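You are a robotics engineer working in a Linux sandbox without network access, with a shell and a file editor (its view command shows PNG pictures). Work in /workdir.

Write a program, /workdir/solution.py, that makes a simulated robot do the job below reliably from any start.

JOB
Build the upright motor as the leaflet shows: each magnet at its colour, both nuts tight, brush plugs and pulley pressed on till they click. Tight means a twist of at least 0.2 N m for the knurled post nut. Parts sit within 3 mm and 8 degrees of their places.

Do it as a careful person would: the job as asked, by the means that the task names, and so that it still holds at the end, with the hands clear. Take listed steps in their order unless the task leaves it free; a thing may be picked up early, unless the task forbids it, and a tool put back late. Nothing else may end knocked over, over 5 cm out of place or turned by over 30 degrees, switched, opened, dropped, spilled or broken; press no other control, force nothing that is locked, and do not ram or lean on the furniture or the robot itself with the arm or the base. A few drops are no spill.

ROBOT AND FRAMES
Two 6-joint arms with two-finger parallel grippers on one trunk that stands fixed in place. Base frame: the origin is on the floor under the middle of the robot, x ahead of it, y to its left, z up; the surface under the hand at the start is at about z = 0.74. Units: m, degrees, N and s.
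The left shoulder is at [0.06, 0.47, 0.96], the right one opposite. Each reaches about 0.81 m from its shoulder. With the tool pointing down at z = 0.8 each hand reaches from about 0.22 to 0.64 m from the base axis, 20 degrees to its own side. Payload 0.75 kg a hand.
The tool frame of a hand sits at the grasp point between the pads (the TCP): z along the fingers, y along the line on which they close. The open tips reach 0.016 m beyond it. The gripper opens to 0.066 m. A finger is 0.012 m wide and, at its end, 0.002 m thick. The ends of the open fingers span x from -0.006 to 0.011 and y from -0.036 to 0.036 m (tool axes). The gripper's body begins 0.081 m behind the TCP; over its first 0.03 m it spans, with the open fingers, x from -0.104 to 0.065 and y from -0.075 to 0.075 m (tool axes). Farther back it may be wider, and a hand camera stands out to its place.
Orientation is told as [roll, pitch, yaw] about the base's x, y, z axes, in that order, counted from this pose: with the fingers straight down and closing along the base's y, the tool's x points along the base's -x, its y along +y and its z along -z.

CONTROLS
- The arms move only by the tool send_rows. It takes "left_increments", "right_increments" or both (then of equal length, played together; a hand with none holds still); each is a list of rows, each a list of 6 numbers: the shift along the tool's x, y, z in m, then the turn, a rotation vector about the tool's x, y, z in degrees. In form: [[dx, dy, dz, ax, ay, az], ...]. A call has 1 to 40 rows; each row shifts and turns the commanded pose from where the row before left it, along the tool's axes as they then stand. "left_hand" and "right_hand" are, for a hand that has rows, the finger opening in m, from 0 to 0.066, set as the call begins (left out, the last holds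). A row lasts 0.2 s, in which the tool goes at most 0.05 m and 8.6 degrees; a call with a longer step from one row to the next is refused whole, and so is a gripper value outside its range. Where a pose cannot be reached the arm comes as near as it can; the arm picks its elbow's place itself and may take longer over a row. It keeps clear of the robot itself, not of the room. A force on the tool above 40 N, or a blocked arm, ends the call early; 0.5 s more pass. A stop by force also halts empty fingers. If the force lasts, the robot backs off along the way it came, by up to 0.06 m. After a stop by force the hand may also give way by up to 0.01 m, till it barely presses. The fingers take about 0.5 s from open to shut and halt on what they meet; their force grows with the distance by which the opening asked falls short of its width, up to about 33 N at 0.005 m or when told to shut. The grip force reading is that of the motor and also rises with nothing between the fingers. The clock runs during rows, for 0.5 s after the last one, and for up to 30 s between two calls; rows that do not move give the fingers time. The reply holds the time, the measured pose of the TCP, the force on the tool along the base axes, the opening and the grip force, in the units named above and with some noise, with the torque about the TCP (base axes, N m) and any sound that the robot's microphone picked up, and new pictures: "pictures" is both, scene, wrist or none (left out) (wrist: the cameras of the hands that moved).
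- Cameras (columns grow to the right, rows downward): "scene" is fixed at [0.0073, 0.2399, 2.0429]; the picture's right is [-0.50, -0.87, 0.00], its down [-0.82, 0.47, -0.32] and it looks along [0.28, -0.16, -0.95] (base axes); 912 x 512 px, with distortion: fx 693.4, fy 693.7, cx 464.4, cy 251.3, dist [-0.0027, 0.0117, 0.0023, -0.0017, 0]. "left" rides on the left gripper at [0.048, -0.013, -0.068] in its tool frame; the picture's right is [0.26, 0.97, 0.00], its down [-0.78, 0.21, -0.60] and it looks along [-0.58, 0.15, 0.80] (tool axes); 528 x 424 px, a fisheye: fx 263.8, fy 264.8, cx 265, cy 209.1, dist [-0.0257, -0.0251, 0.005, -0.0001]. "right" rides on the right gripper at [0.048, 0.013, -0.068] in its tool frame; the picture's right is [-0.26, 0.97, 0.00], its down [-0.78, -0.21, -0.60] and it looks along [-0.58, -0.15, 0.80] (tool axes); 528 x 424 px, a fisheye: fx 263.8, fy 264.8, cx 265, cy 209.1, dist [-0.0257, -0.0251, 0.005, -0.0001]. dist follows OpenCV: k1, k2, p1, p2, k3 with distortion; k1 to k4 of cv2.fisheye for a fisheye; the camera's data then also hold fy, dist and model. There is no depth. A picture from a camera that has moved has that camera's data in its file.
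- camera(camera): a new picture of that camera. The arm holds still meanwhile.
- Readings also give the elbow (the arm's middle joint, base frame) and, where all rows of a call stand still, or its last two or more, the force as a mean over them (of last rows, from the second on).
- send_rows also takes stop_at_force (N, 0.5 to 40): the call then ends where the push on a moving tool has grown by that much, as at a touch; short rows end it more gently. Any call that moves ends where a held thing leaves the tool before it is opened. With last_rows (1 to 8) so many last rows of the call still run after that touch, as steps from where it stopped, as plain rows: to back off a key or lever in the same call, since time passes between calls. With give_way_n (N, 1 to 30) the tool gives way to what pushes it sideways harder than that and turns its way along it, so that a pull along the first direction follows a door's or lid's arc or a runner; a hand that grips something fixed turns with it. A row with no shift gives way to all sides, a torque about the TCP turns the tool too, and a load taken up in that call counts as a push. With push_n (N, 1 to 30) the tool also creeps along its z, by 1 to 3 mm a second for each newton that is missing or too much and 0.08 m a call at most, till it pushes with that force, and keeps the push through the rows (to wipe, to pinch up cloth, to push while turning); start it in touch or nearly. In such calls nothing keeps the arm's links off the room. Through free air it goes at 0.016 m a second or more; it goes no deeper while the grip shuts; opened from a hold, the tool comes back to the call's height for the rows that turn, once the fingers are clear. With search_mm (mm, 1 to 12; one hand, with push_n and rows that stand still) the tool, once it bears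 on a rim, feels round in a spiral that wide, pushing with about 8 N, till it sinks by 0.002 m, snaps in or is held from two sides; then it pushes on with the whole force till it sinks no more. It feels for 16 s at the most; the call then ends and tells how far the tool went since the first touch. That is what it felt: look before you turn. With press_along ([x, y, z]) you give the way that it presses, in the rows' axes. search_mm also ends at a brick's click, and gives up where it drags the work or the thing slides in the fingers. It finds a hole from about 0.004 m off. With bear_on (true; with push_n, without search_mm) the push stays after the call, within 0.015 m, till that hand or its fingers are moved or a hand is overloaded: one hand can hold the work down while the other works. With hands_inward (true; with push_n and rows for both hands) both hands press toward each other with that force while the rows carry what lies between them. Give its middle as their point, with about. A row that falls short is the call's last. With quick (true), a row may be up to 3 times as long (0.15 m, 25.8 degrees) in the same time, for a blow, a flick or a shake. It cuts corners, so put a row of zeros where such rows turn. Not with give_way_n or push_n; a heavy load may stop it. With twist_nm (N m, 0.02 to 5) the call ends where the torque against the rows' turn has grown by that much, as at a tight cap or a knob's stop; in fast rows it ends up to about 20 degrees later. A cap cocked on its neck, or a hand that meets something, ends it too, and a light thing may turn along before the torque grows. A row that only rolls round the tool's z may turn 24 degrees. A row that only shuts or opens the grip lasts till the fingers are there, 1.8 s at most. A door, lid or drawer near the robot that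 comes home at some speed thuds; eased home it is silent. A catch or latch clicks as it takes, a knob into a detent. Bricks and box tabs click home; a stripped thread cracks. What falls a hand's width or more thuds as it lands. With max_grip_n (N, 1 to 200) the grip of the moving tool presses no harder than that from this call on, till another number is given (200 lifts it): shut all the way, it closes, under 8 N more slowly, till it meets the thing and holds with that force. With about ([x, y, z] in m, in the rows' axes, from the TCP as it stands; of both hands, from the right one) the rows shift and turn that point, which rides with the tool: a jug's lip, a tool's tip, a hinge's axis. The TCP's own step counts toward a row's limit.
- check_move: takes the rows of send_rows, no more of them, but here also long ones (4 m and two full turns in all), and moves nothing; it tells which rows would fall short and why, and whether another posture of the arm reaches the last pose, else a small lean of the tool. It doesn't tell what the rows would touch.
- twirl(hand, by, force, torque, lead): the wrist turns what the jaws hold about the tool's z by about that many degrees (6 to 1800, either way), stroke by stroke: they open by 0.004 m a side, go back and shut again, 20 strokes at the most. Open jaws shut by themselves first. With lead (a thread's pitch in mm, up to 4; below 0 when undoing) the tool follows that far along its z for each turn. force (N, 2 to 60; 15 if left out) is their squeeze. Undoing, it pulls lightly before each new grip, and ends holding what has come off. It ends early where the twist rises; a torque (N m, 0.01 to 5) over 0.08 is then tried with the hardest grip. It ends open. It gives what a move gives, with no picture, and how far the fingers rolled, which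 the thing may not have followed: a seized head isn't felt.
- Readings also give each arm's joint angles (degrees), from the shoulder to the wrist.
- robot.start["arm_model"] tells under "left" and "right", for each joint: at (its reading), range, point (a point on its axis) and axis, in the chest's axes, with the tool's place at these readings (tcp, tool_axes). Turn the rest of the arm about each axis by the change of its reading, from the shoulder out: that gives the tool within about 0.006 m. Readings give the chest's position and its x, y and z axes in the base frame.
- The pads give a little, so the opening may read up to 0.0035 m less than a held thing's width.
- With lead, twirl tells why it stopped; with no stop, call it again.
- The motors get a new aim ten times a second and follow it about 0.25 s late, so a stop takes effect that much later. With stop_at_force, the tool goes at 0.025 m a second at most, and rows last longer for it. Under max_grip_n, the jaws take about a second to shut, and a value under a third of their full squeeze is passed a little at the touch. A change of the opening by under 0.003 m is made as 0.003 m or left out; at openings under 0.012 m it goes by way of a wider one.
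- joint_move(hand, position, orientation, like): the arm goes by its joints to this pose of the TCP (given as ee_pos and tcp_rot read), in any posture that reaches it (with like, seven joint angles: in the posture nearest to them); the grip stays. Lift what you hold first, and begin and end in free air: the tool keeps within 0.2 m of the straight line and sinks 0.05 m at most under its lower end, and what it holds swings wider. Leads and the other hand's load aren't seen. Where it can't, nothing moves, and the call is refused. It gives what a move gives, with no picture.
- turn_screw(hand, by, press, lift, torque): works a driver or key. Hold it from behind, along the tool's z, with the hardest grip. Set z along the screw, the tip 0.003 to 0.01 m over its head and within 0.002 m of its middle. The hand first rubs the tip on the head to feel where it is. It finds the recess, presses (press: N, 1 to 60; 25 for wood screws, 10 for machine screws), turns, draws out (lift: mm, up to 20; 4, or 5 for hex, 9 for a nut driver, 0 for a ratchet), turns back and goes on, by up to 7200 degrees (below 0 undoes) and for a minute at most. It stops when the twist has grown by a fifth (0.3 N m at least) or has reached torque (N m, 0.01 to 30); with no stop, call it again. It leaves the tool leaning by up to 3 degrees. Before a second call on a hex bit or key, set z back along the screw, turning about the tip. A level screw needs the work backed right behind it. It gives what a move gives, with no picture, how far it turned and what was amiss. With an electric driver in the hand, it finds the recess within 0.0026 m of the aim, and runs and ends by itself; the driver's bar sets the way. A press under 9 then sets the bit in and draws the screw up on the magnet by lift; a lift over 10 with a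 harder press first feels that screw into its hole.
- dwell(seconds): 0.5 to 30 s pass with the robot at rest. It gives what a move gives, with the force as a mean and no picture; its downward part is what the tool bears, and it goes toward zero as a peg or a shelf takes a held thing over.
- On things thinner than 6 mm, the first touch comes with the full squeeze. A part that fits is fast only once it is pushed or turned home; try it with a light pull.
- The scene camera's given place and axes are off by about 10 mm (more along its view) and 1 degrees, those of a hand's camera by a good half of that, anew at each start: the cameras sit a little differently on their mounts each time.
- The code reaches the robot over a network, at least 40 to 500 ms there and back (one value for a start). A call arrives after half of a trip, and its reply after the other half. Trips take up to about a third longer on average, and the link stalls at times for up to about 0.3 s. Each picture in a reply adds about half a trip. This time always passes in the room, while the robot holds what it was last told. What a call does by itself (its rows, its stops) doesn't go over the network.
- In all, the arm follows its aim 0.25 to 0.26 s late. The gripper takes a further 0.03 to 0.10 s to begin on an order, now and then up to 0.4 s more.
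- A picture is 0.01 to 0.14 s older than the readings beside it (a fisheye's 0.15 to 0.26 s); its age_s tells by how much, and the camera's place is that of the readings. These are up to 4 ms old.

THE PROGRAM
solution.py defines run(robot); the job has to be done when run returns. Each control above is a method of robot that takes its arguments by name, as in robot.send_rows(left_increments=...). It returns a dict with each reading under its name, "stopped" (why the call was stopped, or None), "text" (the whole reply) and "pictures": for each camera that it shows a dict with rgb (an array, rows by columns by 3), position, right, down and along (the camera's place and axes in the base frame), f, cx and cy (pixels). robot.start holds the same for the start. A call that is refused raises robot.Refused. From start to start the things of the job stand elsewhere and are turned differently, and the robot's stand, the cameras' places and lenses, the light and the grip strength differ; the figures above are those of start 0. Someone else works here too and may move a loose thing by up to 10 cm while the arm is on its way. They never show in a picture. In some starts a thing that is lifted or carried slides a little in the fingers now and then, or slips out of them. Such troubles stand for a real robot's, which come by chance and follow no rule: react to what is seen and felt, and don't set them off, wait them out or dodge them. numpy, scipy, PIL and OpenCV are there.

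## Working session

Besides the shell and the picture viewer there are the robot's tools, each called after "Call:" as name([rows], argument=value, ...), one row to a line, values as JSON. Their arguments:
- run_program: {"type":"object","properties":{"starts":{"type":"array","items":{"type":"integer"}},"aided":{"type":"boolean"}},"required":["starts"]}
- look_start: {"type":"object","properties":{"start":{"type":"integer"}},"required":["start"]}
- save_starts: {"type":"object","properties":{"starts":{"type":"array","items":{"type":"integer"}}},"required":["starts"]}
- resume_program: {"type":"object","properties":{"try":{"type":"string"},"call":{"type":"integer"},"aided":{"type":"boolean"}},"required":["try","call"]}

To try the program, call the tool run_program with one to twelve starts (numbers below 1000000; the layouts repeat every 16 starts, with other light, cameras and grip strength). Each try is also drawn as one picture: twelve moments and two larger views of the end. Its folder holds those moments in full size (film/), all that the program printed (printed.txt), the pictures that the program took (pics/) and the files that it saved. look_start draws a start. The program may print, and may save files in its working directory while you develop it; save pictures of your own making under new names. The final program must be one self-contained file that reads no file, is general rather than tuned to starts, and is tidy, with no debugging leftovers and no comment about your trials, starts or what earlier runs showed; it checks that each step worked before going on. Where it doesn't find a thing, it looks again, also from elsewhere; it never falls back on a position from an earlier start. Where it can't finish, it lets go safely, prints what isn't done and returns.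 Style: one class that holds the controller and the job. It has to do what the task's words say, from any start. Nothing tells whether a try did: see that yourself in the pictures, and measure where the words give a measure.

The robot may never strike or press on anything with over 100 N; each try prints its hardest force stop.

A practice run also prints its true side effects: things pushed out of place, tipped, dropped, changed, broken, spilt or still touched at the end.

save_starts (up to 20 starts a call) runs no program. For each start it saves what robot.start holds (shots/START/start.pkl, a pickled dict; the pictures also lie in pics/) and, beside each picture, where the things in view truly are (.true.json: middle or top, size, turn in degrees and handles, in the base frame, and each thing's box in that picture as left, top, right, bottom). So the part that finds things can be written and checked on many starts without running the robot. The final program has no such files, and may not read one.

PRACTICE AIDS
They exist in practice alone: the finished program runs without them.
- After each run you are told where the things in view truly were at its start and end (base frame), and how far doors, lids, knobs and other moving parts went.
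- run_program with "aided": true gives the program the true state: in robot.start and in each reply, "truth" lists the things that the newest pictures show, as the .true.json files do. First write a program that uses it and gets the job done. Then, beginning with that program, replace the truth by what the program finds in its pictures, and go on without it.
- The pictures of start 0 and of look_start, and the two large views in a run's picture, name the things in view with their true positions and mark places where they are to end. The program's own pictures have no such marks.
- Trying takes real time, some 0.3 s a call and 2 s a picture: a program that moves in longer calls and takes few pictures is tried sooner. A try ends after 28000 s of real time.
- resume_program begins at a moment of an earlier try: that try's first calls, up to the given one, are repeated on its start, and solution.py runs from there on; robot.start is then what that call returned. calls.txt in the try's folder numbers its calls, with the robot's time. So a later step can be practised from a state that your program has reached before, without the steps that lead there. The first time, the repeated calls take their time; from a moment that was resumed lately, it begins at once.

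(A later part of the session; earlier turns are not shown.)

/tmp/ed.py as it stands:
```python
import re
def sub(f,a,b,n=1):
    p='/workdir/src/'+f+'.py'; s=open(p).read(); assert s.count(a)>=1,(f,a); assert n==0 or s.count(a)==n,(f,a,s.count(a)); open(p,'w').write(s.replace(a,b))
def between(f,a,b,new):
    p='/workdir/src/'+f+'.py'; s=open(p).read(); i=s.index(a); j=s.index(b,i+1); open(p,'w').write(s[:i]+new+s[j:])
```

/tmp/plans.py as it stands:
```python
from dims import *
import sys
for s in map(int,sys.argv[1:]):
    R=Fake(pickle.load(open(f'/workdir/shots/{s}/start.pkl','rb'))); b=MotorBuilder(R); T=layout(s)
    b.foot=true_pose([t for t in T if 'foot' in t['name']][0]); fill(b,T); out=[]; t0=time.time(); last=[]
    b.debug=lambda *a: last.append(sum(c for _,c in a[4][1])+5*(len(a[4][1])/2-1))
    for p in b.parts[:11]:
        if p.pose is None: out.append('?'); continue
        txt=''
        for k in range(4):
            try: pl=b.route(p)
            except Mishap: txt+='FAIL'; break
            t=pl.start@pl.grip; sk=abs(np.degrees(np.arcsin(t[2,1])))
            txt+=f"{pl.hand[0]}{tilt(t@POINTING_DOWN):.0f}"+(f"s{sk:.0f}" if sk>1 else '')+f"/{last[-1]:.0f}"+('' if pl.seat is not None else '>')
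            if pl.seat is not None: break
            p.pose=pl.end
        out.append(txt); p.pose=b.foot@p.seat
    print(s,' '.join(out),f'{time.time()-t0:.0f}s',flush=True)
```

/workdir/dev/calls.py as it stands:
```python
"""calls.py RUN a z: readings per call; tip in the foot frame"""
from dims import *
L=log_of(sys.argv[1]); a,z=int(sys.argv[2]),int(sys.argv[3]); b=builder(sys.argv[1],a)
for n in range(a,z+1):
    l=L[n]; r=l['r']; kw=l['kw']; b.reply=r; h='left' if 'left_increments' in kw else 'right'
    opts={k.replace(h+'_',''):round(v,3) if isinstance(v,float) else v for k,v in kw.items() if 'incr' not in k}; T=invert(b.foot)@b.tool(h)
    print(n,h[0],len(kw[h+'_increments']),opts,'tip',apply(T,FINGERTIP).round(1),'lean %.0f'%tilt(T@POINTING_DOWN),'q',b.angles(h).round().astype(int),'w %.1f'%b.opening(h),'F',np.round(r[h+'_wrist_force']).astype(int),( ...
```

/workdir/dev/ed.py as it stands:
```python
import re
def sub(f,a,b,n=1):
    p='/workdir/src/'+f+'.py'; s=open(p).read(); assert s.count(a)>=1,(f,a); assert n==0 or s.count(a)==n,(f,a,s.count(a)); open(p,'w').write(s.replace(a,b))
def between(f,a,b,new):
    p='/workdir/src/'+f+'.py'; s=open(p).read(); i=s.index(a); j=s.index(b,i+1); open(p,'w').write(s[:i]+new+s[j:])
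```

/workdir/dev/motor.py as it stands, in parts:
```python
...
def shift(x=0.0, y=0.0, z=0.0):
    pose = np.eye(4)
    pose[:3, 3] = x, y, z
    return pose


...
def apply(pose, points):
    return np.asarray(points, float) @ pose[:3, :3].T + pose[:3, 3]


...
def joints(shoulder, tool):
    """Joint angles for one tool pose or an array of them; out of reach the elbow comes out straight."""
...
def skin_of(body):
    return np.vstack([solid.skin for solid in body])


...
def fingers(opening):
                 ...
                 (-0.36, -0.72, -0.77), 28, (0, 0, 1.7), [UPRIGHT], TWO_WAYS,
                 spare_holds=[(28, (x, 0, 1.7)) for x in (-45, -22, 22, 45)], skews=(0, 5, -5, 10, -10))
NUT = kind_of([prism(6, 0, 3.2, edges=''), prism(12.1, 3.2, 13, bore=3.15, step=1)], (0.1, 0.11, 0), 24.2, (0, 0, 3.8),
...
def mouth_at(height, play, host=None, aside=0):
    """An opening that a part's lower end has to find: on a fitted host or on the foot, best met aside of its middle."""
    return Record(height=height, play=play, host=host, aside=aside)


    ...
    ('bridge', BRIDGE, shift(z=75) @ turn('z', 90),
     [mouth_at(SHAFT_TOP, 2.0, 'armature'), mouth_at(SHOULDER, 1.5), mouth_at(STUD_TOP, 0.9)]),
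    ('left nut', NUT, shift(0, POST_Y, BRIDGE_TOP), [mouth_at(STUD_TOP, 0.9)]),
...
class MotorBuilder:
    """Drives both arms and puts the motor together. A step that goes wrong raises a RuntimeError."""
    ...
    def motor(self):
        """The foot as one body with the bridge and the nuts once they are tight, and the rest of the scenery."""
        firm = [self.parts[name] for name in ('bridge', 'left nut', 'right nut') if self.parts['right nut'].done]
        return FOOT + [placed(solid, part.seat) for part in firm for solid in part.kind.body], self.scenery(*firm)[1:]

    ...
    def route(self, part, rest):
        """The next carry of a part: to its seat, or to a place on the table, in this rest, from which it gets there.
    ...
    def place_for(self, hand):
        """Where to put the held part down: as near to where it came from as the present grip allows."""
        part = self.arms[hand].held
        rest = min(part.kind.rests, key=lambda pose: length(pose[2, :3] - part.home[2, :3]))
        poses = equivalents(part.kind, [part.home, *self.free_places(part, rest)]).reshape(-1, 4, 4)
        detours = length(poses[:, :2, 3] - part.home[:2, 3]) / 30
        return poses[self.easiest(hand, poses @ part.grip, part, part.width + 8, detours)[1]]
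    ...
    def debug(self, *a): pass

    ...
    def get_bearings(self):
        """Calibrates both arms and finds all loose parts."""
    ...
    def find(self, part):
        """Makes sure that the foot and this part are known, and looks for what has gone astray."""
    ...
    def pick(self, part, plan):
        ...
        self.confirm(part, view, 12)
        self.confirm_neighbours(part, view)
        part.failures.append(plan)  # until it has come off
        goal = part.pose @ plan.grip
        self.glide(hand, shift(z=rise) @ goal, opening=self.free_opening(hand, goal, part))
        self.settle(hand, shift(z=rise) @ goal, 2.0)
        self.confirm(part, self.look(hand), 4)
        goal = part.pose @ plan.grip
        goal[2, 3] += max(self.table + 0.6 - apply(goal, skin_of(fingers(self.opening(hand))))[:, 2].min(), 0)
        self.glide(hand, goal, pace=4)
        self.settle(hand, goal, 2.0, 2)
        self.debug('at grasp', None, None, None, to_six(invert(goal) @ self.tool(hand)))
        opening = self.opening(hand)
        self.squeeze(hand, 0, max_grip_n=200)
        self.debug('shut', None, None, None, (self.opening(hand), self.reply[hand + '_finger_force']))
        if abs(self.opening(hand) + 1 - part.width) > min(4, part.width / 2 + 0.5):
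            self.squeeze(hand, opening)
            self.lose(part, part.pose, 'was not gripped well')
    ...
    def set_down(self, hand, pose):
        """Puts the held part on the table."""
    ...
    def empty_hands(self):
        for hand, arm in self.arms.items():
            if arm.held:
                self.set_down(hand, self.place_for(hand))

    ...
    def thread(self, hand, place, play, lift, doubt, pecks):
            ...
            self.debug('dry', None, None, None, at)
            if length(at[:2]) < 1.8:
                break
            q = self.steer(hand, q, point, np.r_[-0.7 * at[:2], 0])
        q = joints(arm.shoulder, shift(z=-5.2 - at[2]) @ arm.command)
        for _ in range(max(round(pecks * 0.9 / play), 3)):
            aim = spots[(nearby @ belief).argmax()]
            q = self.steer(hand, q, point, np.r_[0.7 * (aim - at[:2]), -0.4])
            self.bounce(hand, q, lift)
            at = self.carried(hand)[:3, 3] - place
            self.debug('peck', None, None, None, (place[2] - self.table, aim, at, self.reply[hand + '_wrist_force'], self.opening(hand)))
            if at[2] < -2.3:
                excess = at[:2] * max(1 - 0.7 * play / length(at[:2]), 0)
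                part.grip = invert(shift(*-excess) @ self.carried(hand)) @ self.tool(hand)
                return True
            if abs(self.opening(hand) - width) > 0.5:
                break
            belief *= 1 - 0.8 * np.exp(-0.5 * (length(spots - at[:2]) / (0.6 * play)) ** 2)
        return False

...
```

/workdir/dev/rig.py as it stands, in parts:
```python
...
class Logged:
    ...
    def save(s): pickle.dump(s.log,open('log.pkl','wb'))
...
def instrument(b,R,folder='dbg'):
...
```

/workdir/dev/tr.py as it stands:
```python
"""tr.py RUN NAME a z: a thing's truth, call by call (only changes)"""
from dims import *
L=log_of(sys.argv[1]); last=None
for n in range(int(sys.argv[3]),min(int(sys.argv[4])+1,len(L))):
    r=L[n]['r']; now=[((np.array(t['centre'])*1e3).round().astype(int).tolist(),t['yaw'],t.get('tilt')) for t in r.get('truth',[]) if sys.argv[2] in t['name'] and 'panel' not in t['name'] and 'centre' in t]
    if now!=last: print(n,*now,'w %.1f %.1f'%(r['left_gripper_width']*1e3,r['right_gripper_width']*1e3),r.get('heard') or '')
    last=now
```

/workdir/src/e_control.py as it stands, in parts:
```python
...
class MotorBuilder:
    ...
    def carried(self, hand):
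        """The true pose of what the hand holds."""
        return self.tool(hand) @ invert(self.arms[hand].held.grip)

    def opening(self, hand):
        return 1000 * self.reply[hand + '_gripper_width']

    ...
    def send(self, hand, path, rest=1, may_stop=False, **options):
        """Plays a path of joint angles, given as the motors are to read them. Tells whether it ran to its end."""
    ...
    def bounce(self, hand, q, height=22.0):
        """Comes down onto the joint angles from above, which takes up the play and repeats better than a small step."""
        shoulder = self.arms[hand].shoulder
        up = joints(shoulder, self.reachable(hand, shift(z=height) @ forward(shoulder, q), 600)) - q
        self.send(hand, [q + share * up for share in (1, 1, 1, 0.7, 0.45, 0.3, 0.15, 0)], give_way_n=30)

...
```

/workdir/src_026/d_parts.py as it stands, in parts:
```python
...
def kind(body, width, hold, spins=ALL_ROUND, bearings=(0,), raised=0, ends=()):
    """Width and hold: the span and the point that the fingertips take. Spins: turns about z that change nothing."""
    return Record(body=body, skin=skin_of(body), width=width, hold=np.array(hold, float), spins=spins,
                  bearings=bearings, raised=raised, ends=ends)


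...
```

```bash
cd /workdir && ./py dev/tr.py 035_start43 'motor foot' 40 575 | cut -c1-100; W=170 dev/g 035_start43 495 574 | grep -v " foot \| host " | cut -c1-125 | head -70
```

```text
40 ([450, 60, 786], -90.0, 0) w 66.0 66.0 
41 w 66.0 66.0 
47 ([450, 60, 786], -90.0, 0) w 66.0 66.0 
78 w 66.0 66.0 
85 ([450, 60, 786], -90.0, 0) w 35.3 66.0 
303 w 36.3 66.0 
304 ([450, 60, 786], -90.0, 0) w 36.3 66.0 
323 ([449, 60, 786], -90.0, 0) w 36.3 23.8 
328 w 36.3 49.8 
330 ([449, 60, 786], -90.0, 0) w 36.3 49.8 
344 ([449, 60, 786], -91.0, 0) w 23.8 49.8 
348 ([448, 60, 786], -91.0, 0) w 24.1 49.8 
364 ([448, 60, 786], -92.0, 0) w 23.8 49.8 
372 ([447, 59, 786], -92.0, 0) w 23.4 49.8 
376 ([446, 59, 786], -93.0, 0) w 23.8 49.8 
386 ([446, 59, 786], -94.0, 0) w 23.4 49.8 
395 w 35.6 49.8 
397 ([446, 59, 786], -94.0, 0) w 35.6 65.7 
496 w 35.6 39.3 
498 ([446, 59, 786], -94.0, 0) w 65.7 39.3 
573 w 53.8 39.3 
495 placed sup 0.91 n 60 [-0.04 0. -3.86 -0.52 -1.11 0.]
495 DONE right plug t=1413 [('black bru', [446, 73, 822], -79.0, 0), ('black bru', [444, 44, 822], -109.0, 0), ('motor foo', 
495 route pulley [('l', 0.5), ('l', 0.1)] 10.0 9.99 28
500 rest sup 0.74 n 158 pulley [-0.16 -0.08 -0.13 -0. -0. -0.]
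502 rest sup 0.85 n 161 pulley [0.45 -0.24 -0.42 0. 0. -0.]
504 at grasp [-0.74 -0.5 0.72 0.11 -0.11 -0.09]
505 shut 26.7 31.1
507 held sup 0.79 n 150 [-0.17 0.02 0. -0.05 -0. 0.11] loose [-0.11 0.19 1.36] slide -0.0 False
509 held sup 0.74 n 149 [-0.04 -0.04 0. 0.04 -0. -0.07] loose [0. 0.09 0.37] slide -0.0 False
514 held sup 0.75 n 149 [0.03 -0.03 0. 0.07 -0. -0.13] loose [0.08 0.11 0.25] slide -0.0 False
519 unsettled [-0.83 0.5 -0.46 0.31 -0.38 -0.03]
520 held sup 0.76 n 150 [-0.04 0.02 0. 0.03 -0. -0.06] loose [0.01 0.16 0.17] slide -0.0 False
521 dry [0.4 0.4 5.59]
522 peck 112.74 [0. 0.] [1.42 -1.68 0.4] [1.1, -0.8, 9.2] 26.7
523 peck 112.74 [0. 0.] [0.06 -0.81 0.54] [1.9, -2.4, 10.3] 26.7
524 peck 112.74 [-0.3 0.6] [-1.79 -0.63 -0.12] [0.7, -2.9, 10.1] 26.7
525 peck 112.74 [-0.3 0.6] [-0.62 -0.6 0.47] [0.1, -2.2, 10.6] 26.7
530 held sup 0.75 n 150 [-0.07 -0.03 0. 0.26 -0.47 -0.2] loose [-0.01 0.15 0.36] slide -0.0 True
533 held sup 0.70 n 150 [-0.1 0.14 0. -0.74 -0.81 0.89] loose [-0.04 0.31 0.11] slide 0.0 True
536 held sup 0.75 n 150 [0.13 -0.09 0. 0.55 0.88 -0.44] loose [0.19 0.07 0.01] slide -0.0 True
537 dry [-0.03 -0.61 6.43]
538 peck 112.56 [0. 0.] [1.18 -2.19 0.64] [0.0, -1.2, 9.2] 26.7
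539 peck 112.56 [0. 0.] [-0.2 -0.65 0.61] [2.4, -3.8, 11.0] 26.7
540 peck 112.56 [-0.3 0.9] [-1.99 0.82 -1.91] [-1.3, 0.6, 7.0] 26.7
541 peck 112.56 [0. 0.6] [-1.45 0.37 -1.44] [0.3, -0.7, 13.4] 26.7
542 peck 112.56 [0.3 0.6] [1.64 -0.77 0.37] [0.2, -3.2, 11.8] 26.7
544 held sup 0.74 n 150 [-0.09 0.08 0. -0.27 -0.35 0.21] loose [-0.02 0.28 0.31] slide -0.0 True
549 unsettled [-0.18 0.93 0.14 -0.16 -0.04 -0.11]
550 held sup 0.76 n 150 [0.13 -0.15 -0. 0.65 1.27 -0.62] loose [0.18 -0.01 -0.36] slide -0.0 True
555 unsettled [0.39 1.07 1.01 0.15 0.33 0.08]
556 held sup 0.71 n 150 [-0.12 0.08 0. -0.47 -1.18 0.51] loose [-0.07 0.23 -0.12] slide 0.0 True
557 dry [1.96 -0.61 5.15]
558 dry [-0.58 0.43 3.61]
559 peck 112.72 [0. 0.] [1.16 -1.71 0.52] [0.6, -1.6, 6.5] 26.7
560 peck 112.72 [0. 0.] [-0.27 0.02 -1.5] [1.2, -0.5, 2.6] 26.7
561 peck 112.72 [-1.2 1.2] [-1.24 0.79 -2.01] [2.5, -1.6, 1.9] 26.7
562 peck 112.72 [1.2 0.] [-0.12 -0.43 -1.45] [0.7, -2.0, 4.8] 26.7
563 peck 112.72 [1.2 0.3] [0.5 -0.87 -0.47] [-0.2, -1.3, 5.6] 26.7
564 peck 112.72 [0.6 1.2] [-0.43 0.09 -3.07] [1.2, -1.2, 2.0] 26.7
565 lower 97.72 [0.12 -0.19 3.72] [-0.9, -0.3, 10.3]
566 press 5 [0.82 -1.12 102.82] [-3.5, 3.1, 11.1]
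567 press 10 [0.96 -0.4 102.56] [-2.3, 2.3, 14.9]
568 heard snap
568 press 15 [0.43 -0.26 101.66] [-3.0, 2.7, 19.5]
572 placed sup 0.78 n 158 [0.3 -0.59 0.05 0.63 0.65 0.]
572 DONE pulley t=1615 [('yellow dr', [446, 59, 846], 46.0, 0), ('motor foo', [446, 59, 786], -94.0, 0)]
```

```bash
cd /workdir && cat > /tmp/e1.py <<'EOF'
from ed import *
sub('g_handling','''        goal[2, 3] += max(self.table + 0.6 - apply(goal, skin_of(fingers(self.opening(hand))))[:, 2].min(), 0)
''','''        room = apply(goal, skin_of(fingers(self.opening(hand))))[:, 2].min() - self.table
        if room < 0.6:  # of two fingers at unlike heights, the lower one is to feel the table
            goal[2, 3] += (-2 if abs(goal[2, 1]) > 0.06 else 0.6) - room
''')
sub('g_handling','''            self.bounce(hand, q, lift)
            at = self.carried(hand)[:3, 3] - place
''','''            self.bounce(hand, q, lift)
            if -2.3 < self.carried(hand)[2, 3] - place[2] < -1.1:
                self.send(hand, [joints(arm.shoulder, shift(z=-4) @ arm.command)], give_way_n=30)
            at = self.carried(hand)[:3, 3] - place
''')
sub('d_parts','skews=(0, 5, -5, 10, -10))','skews=(0, 4, -4, 7, -7, 10, -10))')
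sub('d_parts','mouth_at(SHOULDER, 1.5)','mouth_at(SHOULDER, 1.1)')
EOF
./py /tmp/e1.py && ./build && cat dev/plans.py | head -30; ./py dev/plans.py 0 1 2 3 4 5 6 7 8 9 10 11 12 13 14 15 2>&1 | grep -iE "bridge|plug|^[0-9]+$|==" | cut -c1-200 | head -70
```

```text
from dims import *
import sys
for s in map(int,sys.argv[1:]):
    b=blank(pickle.load(open(f'/workdir/shots/{s}/start.pkl','rb'))); T=layout(s)
    b.foot=true_pose([t for t in T if 'foot' in t['name']][0]); fill(b,T); out=[]; t0=time.time(); last=[]
    b.debug=lambda *a: last.append(sum(c for _,c in a[4][1])+5*(len(a[4][1])/2-1))
    for p in list(b.parts.values())[:11]:
        if p.pose is None: out.append('?'); continue
        txt=''
        for k in range(4):
            try: pl=b.plan_carry(p)
            except RuntimeError: txt+='FAIL'; break
            t=pl.start@pl.grip; sk=abs(np.degrees(np.arcsin(t[2,1])))
            txt+=f"{pl.hand[0]}{tilt(t@POINTING_DOWN):.0f}"+(f"s{sk:.0f}" if sk>1 else '')+f"/{last[-1]:.0f}"+('' if pl.seat is not None else '>')
            if pl.seat is not None: break
            p.pose=pl.end
        out.append(txt); p.pose=b.foot@p.seat; p.fitted=True
    print(s,' '.join(out),f'{time.time()-t0:.0f}s',flush=True)
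```

```bash
cd /workdir && ./py dev/plans.py 0 1 2 3 4 5 6 7 8 9 10 11 12 13 14 15 2>&1 | cut -c1-200; cat dev/upto.py | head -30
```

```text
0 l0/0 l10/2 l10/2 r20/2 r20/4 l5/0 l0/0 r10/2 l21s8/14>r45/7 r50/8 r20/2 8s
1 l20/2 l0/13>l30/8 l15/7 l30/4 l25/5 l25/5 l20/2 r15/3 r31s8/12 r47s16/12 r25/3 6s
2 l5/0 l5/3 l10/2 l30/5 l0/0 l0/0 l0/0 l15/2 l8s8/17>l50/8 r46s8/10 r5/5>l0/0 7s
3 l5/0 l30/7 l5/3 l5/0 l5/1 l10/1 l10/1 l20/2 r19s16/18>r45/7 r10/12>l40/7 r30/4 8s
4 l5/0 l10/3 l10/2 l0/0 l15/2 l20/2 l0/0 l10/1 r46s8/12 r19s16/16>l40/7 l25/2 9s
5 l5/0 l15/3 l5/3 l10/0 l25/5 l10/1 r10/6>l0/0 l15/1 r40/7 r10/12>l40/7 r30/4 7s
6 l5/0 l10/5 l5/3 r10/1 l15/2 l10/0 l0/0 r5/0 r46s8/8 r46s8/10 r15/1 5s
7 r0/0 r5/5 r10/7 r0/0 r30/7 l35/4 r0/0 r5/0 r21s8/15>r45/7 r10/13>l40/7 r0/0 9s
8 l15/1 l0/7>r10/2 r20/4 r0/0 r0/1 l20/2 r10/1 r5/0 l10/13>r40/6 r50s8/10 r5/0 7s
9 r15/1 l10/8>r10/2 r10/3 r0/0 r0/1 l35/9 r10/1 r0/0 r21s8/32 r50/8 r5/0 6s
10 l20/1 l15/3 l5/4 r10/1 l10/2 l10/0 l20/2 r5/0 r10/13>r45/7 r21s8/14>l50/7 r15/1 8s
11 l25/3 l15/3 l5/4 l10/0 l5/2 l10/1 l0/0 r20/3 r33s32/45 r50s8/10 l10/0 5s
12 l20/2 l0/9>r0/3 r15/3 l25/3 r10/2 r35/21>l30/4 r15/2 r0/0 r21s8/15>r45/7 r0/11>l40/6 r10/1 13s
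13 l5/0 l15/3 l5/3 l10/0 l10/2 l10s10/12>l10/1 l0/0 l20/2 r20/17>l50/9 r43s32/33 r15/6>l10/0 9s
14 r15/1 l0/7>r10/2 r15/2 r25/2 r0/0 l25/5 r0/0 r5/0 r5/1 r50s8/10 r0/0 6s
15 l5/0 l15/3 l5/3 r25/4 l5/2 l10/1 l0/0 l20/3 l21s8/16>r45/7 r19s16/15>l40/7 r25/4 8s
import sys, traceback
sys.path.insert(0, '/workdir/dev')
from rig import Logged, instrument
import motor
LAST='blue magnet'

def run(robot):
    R = Logged(robot)
    try:
        b = motor.MotorBuilder(R)
        instrument(b, R)
        for name,*_ in motor.STEPS:
            ok=b.install(b.parts[name]); b.debug('DONE', None, None, None, name) if ok else None
            if not ok or name==LAST: break
        print('time', R.log[-1]['r']['time_s'], 'calls', len(R.log))
    except Exception:
        traceback.print_exc(file=sys.stdout)
    finally:
        R.save()
```

```bash
cd /workdir && cat > dev/farpicks.py <<'EOF'
import sys, traceback
sys.path.insert(0, '/workdir/dev')
from rig import Logged, instrument
import motor

def run(robot):
    R = Logged(robot)
    try:
        b = motor.MotorBuilder(R)
        instrument(b, R)
        b.get_bearings()
        for name in ('bridge','left plug','right plug'):
            part=b.parts[name]
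            for k in range(3):
                try:
                    b.empty_hands(); b.find(part)
                    plan=b.route(part,part.kind.rests[0])
                    if not plan: print(name,'no plan'); break
                    b.pick(part,plan)
                    b.set_down(plan.hand, plan.end if plan.seat is None else b.place_for(plan.hand))
                    print(name,'ok',k); break
                except RuntimeError as e:
                    print(name,e); b.debug('MISHAP',None,None,None,e)
        print('time', R.log[-1]['r']['time_s'], 'calls', len(R.log))
    except Exception:
        traceback.print_exc(file=sys.stdout)
    finally:
        R.save()
EOF
cp dev/farpicks.py solution.py; ./py dev/fake.py 13 | tail -5
```

```text
The motor is built.
time 1047.4000000000021 calls 429
calls 428 time 1047 /tmp/tmpl8y0clqz
```

Call:
run_program(starts=[13,29,45,12,28,9], aided=true)

```text
start 13: the program ran to its end; ended at 323 s after 108 calls; force stops 0; side effects: none; picture: runs/036_start13/film.png
truly, at the start (base frame, m): steel yoke ring middle [0.481, 0.305, 0.756], turned 70.0 degrees; red magnet middle [0.411, 0.301, 0.759], turned -25.0 degrees; blue magnet middle [0.383, 0.246, 0.759], turned 140.0 degrees; copper armature middle [0.442, 0.219, 0.789], turned 11.0 degrees; white thrust collar middle [0.434, 0.006, 0.744], turned -47.0 degrees; brown bearing bridge middle [0.636, 0.235, 0.744], turned -106.0 degrees; knurled post nut middle [0.408, 0.079, 0.746], turned -29.0 degrees; knurled post nut middle [0.426, -0.046, 0.746], turned -65.0 degrees; black brush plug middle [0.492, 0.002, 0.746], turned -137.0 degrees; black brush plug middle [0.662, -0.088, 0.746], turned -25.0 degrees; yellow drive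 pulley middle [0.506, -0.063, 0.746], turned -150.0 degrees; motor foot middle [0.5, 0.11, 0.786], turned -90.0 degrees; blue mailer right inner wall middle [0.477, 0.436, 0.741], turned to 0.0 degrees (shut 90.0, open 0.0); blue mailer right wall top middle [0.477, 0.47, 0.741], turned to 0.0 degrees (shut 90.0, open 0.0); blue mailer right outer wall middle [0.477, 0.505, 0.741], turned to 0.0 degrees (shut 90.0, open 0.0); blue mailer right front ear middle [0.385, 0.513, 0.741], turned to -0.0 degrees (shut 90.0, open 0.0)
truly, at the end (base frame, m): steel yoke ring middle [0.481, 0.305, 0.756], turned 70.0 degrees; red magnet middle [0.411, 0.301, 0.759], turned -25.0 degrees; blue magnet middle [0.383, 0.246, 0.759], turned 140.0 degrees; copper armature middle [0.442, 0.219, 0.789], turned 11.0 degrees; white thrust collar middle [0.434, 0.006, 0.744], turned -47.0 degrees; brown bearing bridge middle [0.592, 0.261, 0.744], turned -20.0 degrees; knurled post nut middle [0.408, 0.079, 0.746], turned -29.0 degrees; knurled post nut middle [0.426, -0.046, 0.746], turned -65.0 degrees; black brush plug middle [0.411, 0.142, 0.746], turned 150.0 degrees; black brush plug middle [0.664, -0.088, 0.746], turned -117.0 degrees; yellow drive pulley middle [0.506, -0.063, 0.746], turned -150.0 degrees; drilled parts block middle [0.635, 0.01, 0.751], turned -90.0 degrees; motor foot middle [0.5, 0.11, 0.786], turned -90.0 degrees; leaflet middle [0.831, 0.127, 0.873], turned -91.0 degrees; blue mailer right front ear middle [0.385, 0.513, 0.741], turned to -0.0 degrees (shut 90.0, open 0.0); blue mailer right inner wall middle [0.477, 0.436, 0.741], turned to 0.0 degrees (shut 90.0, open 0.0)
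truly, parts that move: blue mailer right inner wall turns from 90 (shut) to 0 (open) degrees: 0 at the start, 0 to 0 on the way, 0 at the end; blue mailer right wall top turns from 90 (shut) to 0 (open) degrees: 0 at the start, 0 to 0 on the way, 0 at the end; blue mailer right outer wall turns from 90 (shut) to 0 (open) degrees: 0 at the start, 0 to 0 on the way, 0 at the end; blue mailer right front ear turns from 90 (shut) to 0 (open) degrees: -0 at the start, -0 to -0 on the way, -0 at the end; blue mailer front wall turns from 90 (shut) to 0 (open) degrees: 0 at the start, 0 to 0 on the way, 0 at the end; blue mailer right back ear turns from 90 (shut) to 0 (open) degrees: 0 at the start, 0 to 0 on the way, 0 at the end; blue mailer right lid wing turns from 90 (shut) to 0 (open) degrees: 0 at the start, 0 to 0 on the way, 0 at the end
bridge ok 0
left plug ok 0
right plug ok 0
time 323.4 calls 109

start 29: the program ran to its end; ended at 306 s after 100 calls; force stops 0; side effects: none; picture: runs/036_start29/film.png
truly, at the start (base frame, m): steel yoke ring middle [0.481, 0.305, 0.756], turned 70.0 degrees; red magnet middle [0.411, 0.301, 0.759], turned -25.0 degrees; blue magnet middle [0.383, 0.246, 0.759], turned 140.0 degrees; copper armature middle [0.442, 0.219, 0.789], turned 11.0 degrees; white thrust collar middle [0.434, 0.006, 0.744], turned -47.0 degrees; brown bearing bridge middle [0.636, 0.235, 0.744], turned -106.0 degrees; knurled post nut middle [0.408, 0.079, 0.746], turned -29.0 degrees; knurled post nut middle [0.426, -0.046, 0.746], turned -65.0 degrees; black brush plug middle [0.492, 0.002, 0.746], turned -137.0 degrees; black brush plug middle [0.662, -0.088, 0.746], turned -25.0 degrees; yellow drive pulley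 middle [0.506, -0.063, 0.746], turned -150.0 degrees; motor foot middle [0.5, 0.11, 0.786], turned -90.0 degrees; blue mailer right inner wall middle [0.477, 0.436, 0.741], turned to 0.0 degrees (shut 90.0, open 0.0); blue mailer right wall top middle [0.477, 0.47, 0.741], turned to 0.0 degrees (shut 90.0, open 0.0); blue mailer right front ear middle [0.385, 0.513, 0.741], turned to -0.0 degrees (shut 90.0, open 0.0); blue mailer right outer wall middle [0.477, 0.505, 0.741], turned to 0.0 degrees (shut 90.0, open 0.0)
truly, at the end (base frame, m): steel yoke ring middle [0.481, 0.305, 0.756], turned 70.0 degrees; red magnet middle [0.411, 0.301, 0.759], turned -25.0 degrees; blue magnet middle [0.383, 0.246, 0.759], turned 140.0 degrees; copper armature middle [0.442, 0.219, 0.789], turned 11.0 degrees; white thrust collar middle [0.434, 0.006, 0.744], turned -47.0 degrees; brown bearing bridge middle [0.593, 0.26, 0.744], turned -21.0 degrees; knurled post nut middle [0.408, 0.079, 0.746], turned -29.0 degrees; knurled post nut middle [0.426, -0.046, 0.746], turned -65.0 degrees; black brush plug middle [0.405, 0.144, 0.747], turned 150.0 degrees; black brush plug middle [0.666, -0.087, 0.746], turned -115.0 degrees; yellow drive pulley middle [0.506, -0.063, 0.746], turned -150.0 degrees; drilled parts block middle [0.635, 0.01, 0.751], turned -90.0 degrees; motor foot middle [0.5, 0.11, 0.786], turned -90.0 degrees; leaflet middle [0.831, 0.127, 0.873], turned -91.0 degrees; blue mailer right front ear middle [0.385, 0.513, 0.741], turned to -0.0 degrees (shut 90.0, open 0.0); blue mailer right inner wall middle [0.477, 0.436, 0.741], turned to 0.0 degrees (shut 90.0, open 0.0)
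truly, parts that move: blue mailer right inner wall turns from 90 (shut) to 0 (open) degrees: 0 at the start, 0 to 0 on the way, 0 at the end; blue mailer right wall top turns from 90 (shut) to 0 (open) degrees: 0 at the start, 0 to 0 on the way, 0 at the end; blue mailer right front ear turns from 90 (shut) to 0 (open) degrees: -0 at the start, -0 to -0 on the way, -0 at the end; blue mailer right outer wall turns from 90 (shut) to 0 (open) degrees: 0 at the start, 0 to 0 on the way, 0 at the end; blue mailer front wall turns from 90 (shut) to 0 (open) degrees: 0 at the start, 0 to 0 on the way, 0 at the end; blue mailer right back ear turns from 90 (shut) to 0 (open) degrees: 0 at the start, 0 to 0 on the way, 0 at the end; blue mailer right lid wing turns from 90 (shut) to 0 (open) degrees: 0 at the start, 0 to 0 on the way, 0 at the end
bridge ok 0
left plug ok 0
right plug ok 0
time 305.9 calls 101

start 45: the program ran to its end; ended at 316 s after 103 calls; force stops 0; side effects: none; picture: runs/036_start45/film.png
truly, at the start (base frame, m): steel yoke ring middle [0.481, 0.305, 0.756], turned 70.0 degrees; red magnet middle [0.411, 0.301, 0.759], turned -25.0 degrees; blue magnet middle [0.383, 0.246, 0.759], turned 140.0 degrees; copper armature middle [0.442, 0.219, 0.789], turned 11.0 degrees; white thrust collar middle [0.434, 0.006, 0.744], turned -47.0 degrees; brown bearing bridge middle [0.636, 0.235, 0.744], turned -106.0 degrees; knurled post nut middle [0.408, 0.079, 0.746], turned -29.0 degrees; knurled post nut middle [0.426, -0.046, 0.746], turned -65.0 degrees; black brush plug middle [0.492, 0.002, 0.746], turned -137.0 degrees; black brush plug middle [0.662, -0.088, 0.746], turned -25.0 degrees; yellow drive pulley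 middle [0.506, -0.063, 0.746], turned -150.0 degrees; motor foot middle [0.5, 0.11, 0.786], turned -90.0 degrees; blue mailer right inner wall middle [0.477, 0.436, 0.741], turned to 0.0 degrees (shut 90.0, open 0.0); blue mailer right wall top middle [0.477, 0.47, 0.741], turned to 0.0 degrees (shut 90.0, open 0.0); blue mailer right front ear middle [0.385, 0.513, 0.741], turned to -0.0 degrees (shut 90.0, open 0.0); blue mailer right outer wall middle [0.477, 0.505, 0.741], turned to 0.0 degrees (shut 90.0, open 0.0)
truly, at the end (base frame, m): steel yoke ring middle [0.481, 0.305, 0.756], turned 70.0 degrees; red magnet middle [0.411, 0.301, 0.759], turned -25.0 degrees; blue magnet middle [0.383, 0.246, 0.759], turned 140.0 degrees; copper armature middle [0.442, 0.219, 0.789], turned 11.0 degrees; white thrust collar middle [0.434, 0.006, 0.744], turned -47.0 degrees; brown bearing bridge middle [0.591, 0.261, 0.744], turned -20.0 degrees; knurled post nut middle [0.408, 0.079, 0.746], turned -29.0 degrees; knurled post nut middle [0.426, -0.046, 0.746], turned -65.0 degrees; black brush plug middle [0.398, 0.15, 0.747], turned 150.0 degrees; black brush plug middle [0.692, -0.064, 0.747], turned -136.0 degrees; yellow drive pulley middle [0.506, -0.063, 0.746], turned -150.0 degrees; drilled parts block middle [0.635, 0.01, 0.751], turned -90.0 degrees; motor foot middle [0.5, 0.11, 0.786], turned -90.0 degrees; blue mailer right front ear middle [0.385, 0.513, 0.741], turned to -0.0 degrees (shut 90.0, open 0.0); blue mailer right inner wall middle [0.477, 0.436, 0.741], turned to 0.0 degrees (shut 90.0, open 0.0); blue mailer right wall top middle [0.477, 0.47, 0.741], turned to 0.0 degrees (shut 90.0, open 0.0)
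truly, parts that move: blue mailer right inner wall turns from 90 (shut) to 0 (open) degrees: 0 at the start, 0 to 0 on the way, 0 at the end; blue mailer right wall top turns from 90 (shut) to 0 (open) degrees: 0 at the start, 0 to 0 on the way, 0 at the end; blue mailer right front ear turns from 90 (shut) to 0 (open) degrees: -0 at the start, -0 to -0 on the way, -0 at the end; blue mailer right outer wall turns from 90 (shut) to 0 (open) degrees: 0 at the start, 0 to 0 on the way, 0 at the end; blue mailer front wall turns from 90 (shut) to 0 (open) degrees: 0 at the start, 0 to 0 on the way, 0 at the end; blue mailer right back ear turns from 90 (shut) to 0 (open) degrees: 0 at the start, 0 to 0 on the way, 0 at the end; blue mailer right lid wing turns from 90 (shut) to 0 (open) degrees: 0 at the start, 0 to 0 on the way, 0 at the end
bridge ok 0
left plug ok 0
right plug the right plug was not gripped well
right plug no plan
time 315.9 calls 104

start 12: the program ran to its end; ended at 284 s after 86 calls; force stops 0; side effects: none; picture: runs/036_start12/film.png
truly, at the start (base frame, m): steel yoke ring middle [0.541, 0.241, 0.756], turned -108.0 degrees; red magnet middle [0.392, 0.115, 0.759], turned -14.0 degrees; blue magnet middle [0.312, -0.136, 0.759], turned -79.0 degrees; copper armature middle [0.478, 0.114, 0.789], turned -38.0 degrees; white thrust collar middle [0.29, -0.212, 0.744], turned 1.0 degrees; brown bearing bridge middle [0.577, 0.056, 0.744], turned -115.0 degrees; knurled post nut middle [0.489, -0.192, 0.746], turned 13.0 degrees; knurled post nut middle [0.347, -0.236, 0.746], turned -175.0 degrees; black brush plug middle [0.661, -0.253, 0.746], turned -118.0 degrees; black brush plug middle [0.54, -0.253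, 0.746], turned -159.0 degrees; yellow drive pulley middle [0.464, -0.241, 0.746], turned -115.0 degrees; motor foot middle [0.45, -0.04, 0.786], turned -90.0 degrees; blue mailer right inner wall middle [0.427, 0.286, 0.741], turned to 0.0 degrees (shut 90.0, open 0.0); blue mailer right wall top middle [0.427, 0.32, 0.741], turned to 0.0 degrees (shut 90.0, open 0.0); drilled parts block middle [0.585, -0.14, 0.751], turned -90.0 degrees; blue mailer right front ear middle [0.335, 0.363, 0.741], turned to -0.0 degrees (shut 90.0, open 0.0)
truly, at the end (base frame, m): steel yoke ring middle [0.541, 0.241, 0.756], turned -108.0 degrees; red magnet middle [0.392, 0.115, 0.759], turned -14.0 degrees; blue magnet middle [0.312, -0.136, 0.759], turned -79.0 degrees; copper armature middle [0.478, 0.114, 0.789], turned -38.0 degrees; white thrust collar middle [0.29, -0.212, 0.744], turned 1.0 degrees; brown bearing bridge middle [0.577, 0.056, 0.744], turned -115.0 degrees; knurled post nut middle [0.489, -0.192, 0.746], turned 13.0 degrees; knurled post nut middle [0.347, -0.236, 0.746], turned -175.0 degrees; black brush plug middle [0.528, -0.256, 0.747], turned -150.0 degrees; black brush plug middle [0.327, -0.071, 0.747], turned 150.0 degrees; yellow drive pulley middle [0.464, -0.241, 0.746], turned -115.0 degrees; drilled parts block middle [0.585, -0.14, 0.751], turned -90.0 degrees; motor foot middle [0.45, -0.04, 0.786], turned -90.0 degrees; blue mailer right front ear middle [0.335, 0.363, 0.741], turned to -0.0 degrees (shut 90.0, open 0.0); blue mailer front wall middle [0.334, 0.495, 0.741], turned to 0.0 degrees (shut 90.0, open 0.0); blue mailer right outer wall middle [0.427, 0.355, 0.741], turned to 0.0 degrees (shut 90.0, open 0.0)
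truly, parts that move: blue mailer right inner wall turns from 90 (shut) to 0 (open) degrees: 0 at the start, 0 to 0 on the way, 0 at the end; blue mailer right wall top turns from 90 (shut) to 0 (open) degrees: 0 at the start, 0 to 0 on the way, 0 at the end; blue mailer right front ear turns from 90 (shut) to 0 (open) degrees: -0 at the start, -0 to -0 on the way, -0 at the end; blue mailer right outer wall turns from 90 (shut) to 0 (open) degrees: 0 at the start, 0 to 0 on the way, 0 at the end; blue mailer front wall turns from 90 (shut) to 0 (open) degrees: 0 at the start, 0 to 0 on the way, 0 at the end; blue mailer right back ear turns from 90 (shut) to 0 (open) degrees: 0 at the start, 0 to 0 on the way, 0 at the end; blue mailer right lid wing turns from 90 (shut) to 0 (open) degrees: 0 at the start, 0 to 0 on the way, 0 at the end
bridge no plan
left plug ok 0
right plug ok 0
time 283.5 calls 87

start 28: the program ran to its end; ended at 329 s after 105 calls; force stops 1, the hardest at 40 N; side effects: none; picture: runs/036_start28/film.png
truly, at the start (base frame, m): steel yoke ring middle [0.541, 0.241, 0.756], turned -108.0 degrees; red magnet middle [0.392, 0.115, 0.759], turned -14.0 degrees; blue magnet middle [0.312, -0.136, 0.759], turned -79.0 degrees; copper armature middle [0.478, 0.114, 0.789], turned -38.0 degrees; white thrust collar middle [0.29, -0.212, 0.744], turned 1.0 degrees; brown bearing bridge middle [0.577, 0.056, 0.744], turned -115.0 degrees; knurled post nut middle [0.489, -0.192, 0.746], turned 13.0 degrees; knurled post nut middle [0.347, -0.236, 0.746], turned -175.0 degrees; black brush plug middle [0.661, -0.253, 0.746], turned -118.0 degrees; black brush plug middle [0.54, -0.253, 0.746], turned -159.0 degrees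; yellow drive pulley middle [0.464, -0.241, 0.746], turned -115.0 degrees; drilled parts block middle [0.585, -0.14, 0.751], turned -90.0 degrees; motor foot middle [0.45, -0.04, 0.786], turned -90.0 degrees; yellow panel plug middle [0.59, -0.602, 0.746], turned -90.0 degrees; blue mailer right inner wall middle [0.427, 0.286, 0.741], turned to 0.0 degrees (shut 90.0, open 0.0)
truly, at the end (base frame, m): steel yoke ring middle [0.541, 0.241, 0.756], turned -108.0 degrees; red magnet middle [0.392, 0.115, 0.759], turned -14.0 degrees; blue magnet middle [0.312, -0.136, 0.759], turned -79.0 degrees; copper armature middle [0.478, 0.114, 0.789], turned -38.0 degrees; white thrust collar middle [0.29, -0.212, 0.744], turned 1.0 degrees; brown bearing bridge middle [0.577, 0.056, 0.744], turned -115.0 degrees; knurled post nut middle [0.489, -0.192, 0.746], turned 13.0 degrees; knurled post nut middle [0.347, -0.236, 0.746], turned -175.0 degrees; black brush plug middle [0.711, -0.231, 0.747], turned -13.0 degrees; black brush plug middle [0.329, -0.072, 0.747], turned -30.0 degrees; yellow drive pulley middle [0.464, -0.241, 0.746], turned -115.0 degrees; motor foot middle [0.45, -0.04, 0.786], turned -90.0 degrees; blue mailer right front ear middle [0.335, 0.363, 0.741], turned to -0.0 degrees (shut 90.0, open 0.0); drilled parts block middle [0.585, -0.14, 0.751], turned -90.0 degrees; blue mailer front wall middle [0.334, 0.495, 0.741], turned to 0.0 degrees (shut 90.0, open 0.0); blue mailer right outer wall middle [0.427, 0.355, 0.741], turned to 0.0 degrees (shut 90.0, open 0.0)
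truly, parts that move: blue mailer right inner wall turns from 90 (shut) to 0 (open) degrees: 0 at the start, 0 to 0 on the way, 0 at the end; blue mailer right front ear turns from 90 (shut) to 0 (open) degrees: -0 at the start, -0 to -0 on the way, -0 at the end; blue mailer right wall top turns from 90 (shut) to 0 (open) degrees: 0 at the start, 0 to 0 on the way, 0 at the end; blue mailer right outer wall turns from 90 (shut) to 0 (open) degrees: 0 at the start, 0 to 0 on the way, 0 at the end; blue mailer front wall turns from 90 (shut) to 0 (open) degrees: 0 at the start, 0 to 0 on the way, 0 at the end; blue mailer right back ear turns from 90 (shut) to 0 (open) degrees: 0 at the start, 0 to 0 on the way, 0 at the end; blue mailer right lid wing turns from 90 (shut) to 0 (open) degrees: 0 at the start, 0 to 0 on the way, 0 at the end
bridge no plan
left plug the right arm was stopped in row 1 (right hand): the force on the tool passed its limit at 40 N (the readings are from after the stop); the commanded pose is now the measured one
left plug the left plug is not where it was
left plug ok 2
right plug ok 0
time 328.9 calls 106

start 9: the program ran to its end; ended at 303 s after 100 calls; force stops 0; side effects: none; picture: runs/036_start9/film.png
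truly, at the start (base frame, m): steel yoke ring middle [0.413, 0.035, 0.756], turned -66.0 degrees; red magnet middle [0.321, 0.116, 0.759], turned 63.0 degrees; blue magnet middle [0.295, -0.019, 0.759], turned 26.0 degrees; copper armature middle [0.357, -0.229, 0.789], turned -50.0 degrees; white thrust collar middle [0.295, -0.169, 0.744], turned -121.0 degrees; brown bearing bridge middle [0.572, 0.007, 0.744], turned -50.0 degrees; knurled post nut middle [0.311, -0.116, 0.746], turned -106.0 degrees; knurled post nut middle [0.385, -0.298, 0.746], turned -3.0 degrees; black brush plug middle [0.478, -0.191, 0.746], turned -141.0 degrees; black brush plug middle [0.468, -0.315, 0.746], turned -63.0 degrees; yellow drive pulley middle [0.429, -0.247, 0.746], turned 14.0 degrees; motor foot middle [0.45, -0.09, 0.786], turned -90.0 degrees; blue mailer right inner wall middle [0.427, 0.236, 0.741], turned to 0.0 degrees (shut 90.0, open 0.0); blue mailer right wall top middle [0.427, 0.27, 0.741], turned to 0.0 degrees (shut 90.0, open 0.0); drilled parts block middle [0.585, -0.19, 0.751], turned -90.0 degrees; blue mailer right front ear middle [0.335, 0.313, 0.741], turned to -0.0 degrees (shut 90.0, open 0.0)
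truly, at the end (base frame, m): steel yoke ring middle [0.413, 0.035, 0.756], turned -66.0 degrees; red magnet middle [0.321, 0.116, 0.759], turned 63.0 degrees; blue magnet middle [0.295, -0.019, 0.759], turned 26.0 degrees; copper armature middle [0.357, -0.229, 0.789], turned -50.0 degrees; white thrust collar middle [0.295, -0.169, 0.744], turned -121.0 degrees; brown bearing bridge middle [0.57, 0.008, 0.744], turned -50.0 degrees; knurled post nut middle [0.311, -0.116, 0.746], turned -106.0 degrees; knurled post nut middle [0.385, -0.298, 0.746], turned -3.0 degrees; black brush plug middle [0.515, -0.269, 0.747], turned 11.0 degrees; black brush plug middle [0.467, -0.316, 0.747], turned -153.0 degrees; yellow drive pulley middle [0.429, -0.247, 0.746], turned 14.0 degrees; drilled parts block middle [0.585, -0.19, 0.751], turned -90.0 degrees; motor foot middle [0.45, -0.09, 0.786], turned -90.0 degrees; blue mailer front wall middle [0.334, 0.445, 0.741], turned to 0.0 degrees (shut 90.0, open 0.0); blue mailer right front ear middle [0.335, 0.313, 0.741], turned to -0.0 degrees (shut 90.0, open 0.0); blue mailer middle [0.427, 0.445, 0.741], turned -90.0 degrees
truly, parts that move: blue mailer right inner wall turns from 90 (shut) to 0 (open) degrees: 0 at the start, 0 to 0 on the way, 0 at the end; blue mailer right wall top turns from 90 (shut) to 0 (open) degrees: 0 at the start, 0 to 0 on the way, 0 at the end; blue mailer right front ear turns from 90 (shut) to 0 (open) degrees: -0 at the start, -0 to -0 on the way, -0 at the end; blue mailer right outer wall turns from 90 (shut) to 0 (open) degrees: 0 at the start, 0 to 0 on the way, 0 at the end; blue mailer front wall turns from 90 (shut) to 0 (open) degrees: 0 at the start, 0 to 0 on the way, 0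 at the end; blue mailer left front ear turns from 90 (shut) to 0 (open) degrees: -0 at the start, -0 to -0 on the way, -0 at the end; blue mailer right back ear turns from 90 (shut) to 0 (open) degrees: 0 at the start, 0 to 0 on the way, 0 at the end; blue mailer right lid wing turns from 90 (shut) to 0 (open) degrees: 0 at the start, 0 to 0 on the way, 0 at the end
bridge ok 0
left plug ok 0
right plug ok 0
time 302.7 calls 101
```

```bash
cd /workdir; W=170 dev/g 036_start28 44 72 | cut -c1-170; ./py dev/calls.py 036_start28 46 60 | cut -c1-170; ./py dev/tr.py 036_start28 'brush plug' 44 72 | cut -c1-120; echo;  W=170 dev/g 036_start45 84 96 | cut -c1-170; ./py dev/calls.py 036_start45 84 94 | cut -c1-170; ./py dev/tr.py 036_start45 'brush plug' 84 96 | cut -c1-120
```

```text
48 spotted sup 0.75 n 551 ring 0.74 [89.93 280.54 16.42] 0.0
48 spotted sup 0.71 n 649 parts block 0.7 [135.5 -99.68 10.89] 0.0
48 spotted sup 0.80 n 965 armature 0.79 [27.97 154.51 49.01] 0.0
48 spotted sup 0.86 n 669 bridge 0.85 [127.82 96.53 3.76] 0.0
48 spotted sup 0.82 n 375 pulley 0.79 [14.11 -200.67 6.42] 0.0
48 spotted sup 0.83 n 372 red magnet 0.81 [-58.6 154.73 19.11] 0.0
48 spotted sup 0.89 n 338 blue magnet 0.85 [-137.79 -95.89 19.3] 0.0
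48 spotted sup 0.87 n 219 left plug 0.84 [210.95 -212.06 6.74] 90.0
48 spotted sup 0.86 n 277 right plug 0.83 [90.93 -212.42 6.92] 90.0
48 spotted sup 0.85 n 379 left nut 0.83 [-103.39 -195.33 6.69] 0.0
48 spotted sup 0.86 n 372 right nut 0.72 [39.19 -151.11 7.07] 0.0
48 spotted sup 0.91 n 215 collar 0.88 [-159.79 -172.04 3.89] 0.0
48 route left plug [('r', 2.7), ('r', 1.3), ('r', 2.9), ('r', 3.3)] 30.95 30.0 13
52 rest sup 0.90 n 106 left plug [0.01 0.06 0.44 0.66 0.09 -0.]
54 rest sup 0.87 n 110 left plug [0. 0.29 -0.37 0.05 0.01 -0.]
57 unsettled [1.45 0.58 -3.59 -0.07 0.1 0.05]
57 at grasp [1.42 0.55 -3.58 -0.07 0.1 0.05]
58 stopped  1 (right hand): the force on the tool passed its limit at 40 N (the readings are from after the stop)
58 MISHAP the right arm was  1 (right hand): the force on the tool passed its limit at 40 N (the readings are from after the stop)
58 route left plug [('r', 3.8), ('r', 0.7), ('l', 2.4), ('l', 3.4)] 21.48 20.0 13
60 heard thud
61 rest sup 0.05 n 98 left plug [-1.06 7.54 16.52 8.75 1.23 -0.]
61 MISHAP the left plug is not where it was
70 spotted sup 0.81 n 271 left plug 0.79 [259.94 -193.28 6.58] 90.0
70 route left plug [('r', 10.7), ('r', 4.5)] 37.71 60.0 13
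72 rest sup 0.85 n 124 left plug [-0.3 -1. -1. -0.86 0.38 0.]
44 ([661, -253, 746], -118.0, 90) ([540, -253, 746], -159.0, 90) w 65.9 65.9 
56 ([663, -254, 746], -28.0, 90) ([540, -253, 746], -159.0, 90) w 65.9 18.5 
57 ([660, -253, 746], -27.0, 90) ([540, -253, 746], -159.0, 90) w 65.9 18.9 
58 ([662, -252, 746], -28.0, 90) ([540, -253, 746], -159.0, 90) w 65.9 18.5 
59 ([658, -253, 864], -24.0, 91) ([540, -253, 746], -159.0, 90) w 65.9 12.6 
60 ([709, -234, 747], -12.0, 90) ([540, -253, 746], -159.0, 90) w 65.9 65.9 thud

84 rest sup 0.89 n 126 right plug [0.27 -0.65 -0.17 0.55 0.34 -0.]
89 rest sup 0.84 n 109 right plug [-0.07 -0.14 -0.11 -0.09 -0.05 0.]
92 unsettled [0.14 2.8 -1.5 -0.25 -0.22 0.07]
92 at grasp [0.21 2.73 -1.51 -0.25 -0.22 0.07]
93 shut 0.0 25.8
94 MISHAP the right plug was not gripped well
84 r 1 {'pictures': 'wrist'} tip [ 157.4 -194.1   50.4] lean 42 q [ 37  62  46 -26  35  92] w 66.0 F [ 0 -2  2]  
85 r 5 {'hand': 0.018} tip [ 157.6 -192.    27.1] lean 43 q [ 37  65  47 -28  31  93] w 17.9 F [1 1 1]  
86 r 9 {'give_way_n': 30} tip [ 151.7 -195.4   16.7] lean 42 q [ 37  65  48 -28  32  93] w 17.9 F [-9 -7  4]  
87 r 9 {'give_way_n': 30} tip [ 154.1 -192.4   22. ] lean 43 q [ 37  65  48 -28  31  93] w 17.9 F [-8 -7  3]  
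88 r 9 {'give_way_n': 30} tip [ 155.3 -192.1   22.7] lean 43 q [ 37  65  47 -29  31  94] w 17.9 F [-8 -7  3]  
89 r 1 {'pictures': 'wrist'} tip [ 155.4 -192.    22.9] lean 43 q [ 37  65  47 -29  31  94] w 17.9 F [-8 -7  2]  
90 r 6 {} tip [ 158.  -187.3   18. ] lean 44 q [ 37  66  46 -30  30  95] w 17.7 F [-8 -5  9]  
91 r 9 {'give_way_n': 30} tip [ 154.9 -191.2    8.4] lean 43 q [ 37  67  46 -29  31  94] w 17.9 F [-12  -8  10]  
92 r 9 {'give_way_n': 30} tip [ 155.8 -191.5    8.5] lean 43 q [ 37  67  46 -30  30  95] w 17.9 F [-12  -8  13]  
93 r 4 {'max_grip_n': 200, 'hand': 0.0} tip [ 154.8 -189.7    3.3] lean 43 q [ 37  67  46 -30  30  95] w 0.0 F [-1 -1  6]  
94 r 4 {'hand': 0.018} tip [ 156.  -185.1    8.5] lean 44 q [ 38  67  45 -30  29  95] w 16.9 F [-1  0  5]  
84 ([398, 150, 747], 150.0, 90) ([662, -88, 746], -25.0, 90) w 39.5 66.0 
90 ([398, 150, 747], 150.0, 90) ([665, -83, 746], -119.0, 90) w 39.5 17.7 
91 ([398, 150, 747], 150.0, 90) ([663, -88, 746], -122.0, 90) w 39.5 17.9 
92 ([398, 150, 747], 150.0, 90) ([663, -88, 746], -123.0, 90) w 39.5 17.9 
93 ([398, 150, 747], 150.0, 90) ([692, -64, 747], -136.0, 90) w 39.5 0.0 Traceback (most recent call last):
  File "/workdir/dev/calls.py", line 3, in <module>
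    L=log_of(sys.argv[1]); a,z=int(sys.argv[2]),int(sys.argv[3]); b=builder(sys.argv[1],a)
                                                                    ~~~~~~~^^^^^^^^^^^^^^^
  File "/workdir/dev/dims.py", line 13, in builder
    b=blank(); f=rundir(run)+'/ck_cal.pkl' if n=='cal' else [f for f in sorted(glob.glob(rundir(run)+'/ck_0*.pkl')+glob.glob(rundir(run)+'/ck_1*.pkl')) if int(f[-8:-4])<=n][-1]
                                                            ~~~~~~~~~~~~~~~~~~~~~~~~~~~~~~~~~~~~~~~~~~~~~~~~~~~~~~~~~~~~~~~~~~~~~~~~~~~~~~~~~~~~~~~~~~~~~~~~~~~~~~~~~~~~~~~~^^^^
IndexError: list index out of range
```

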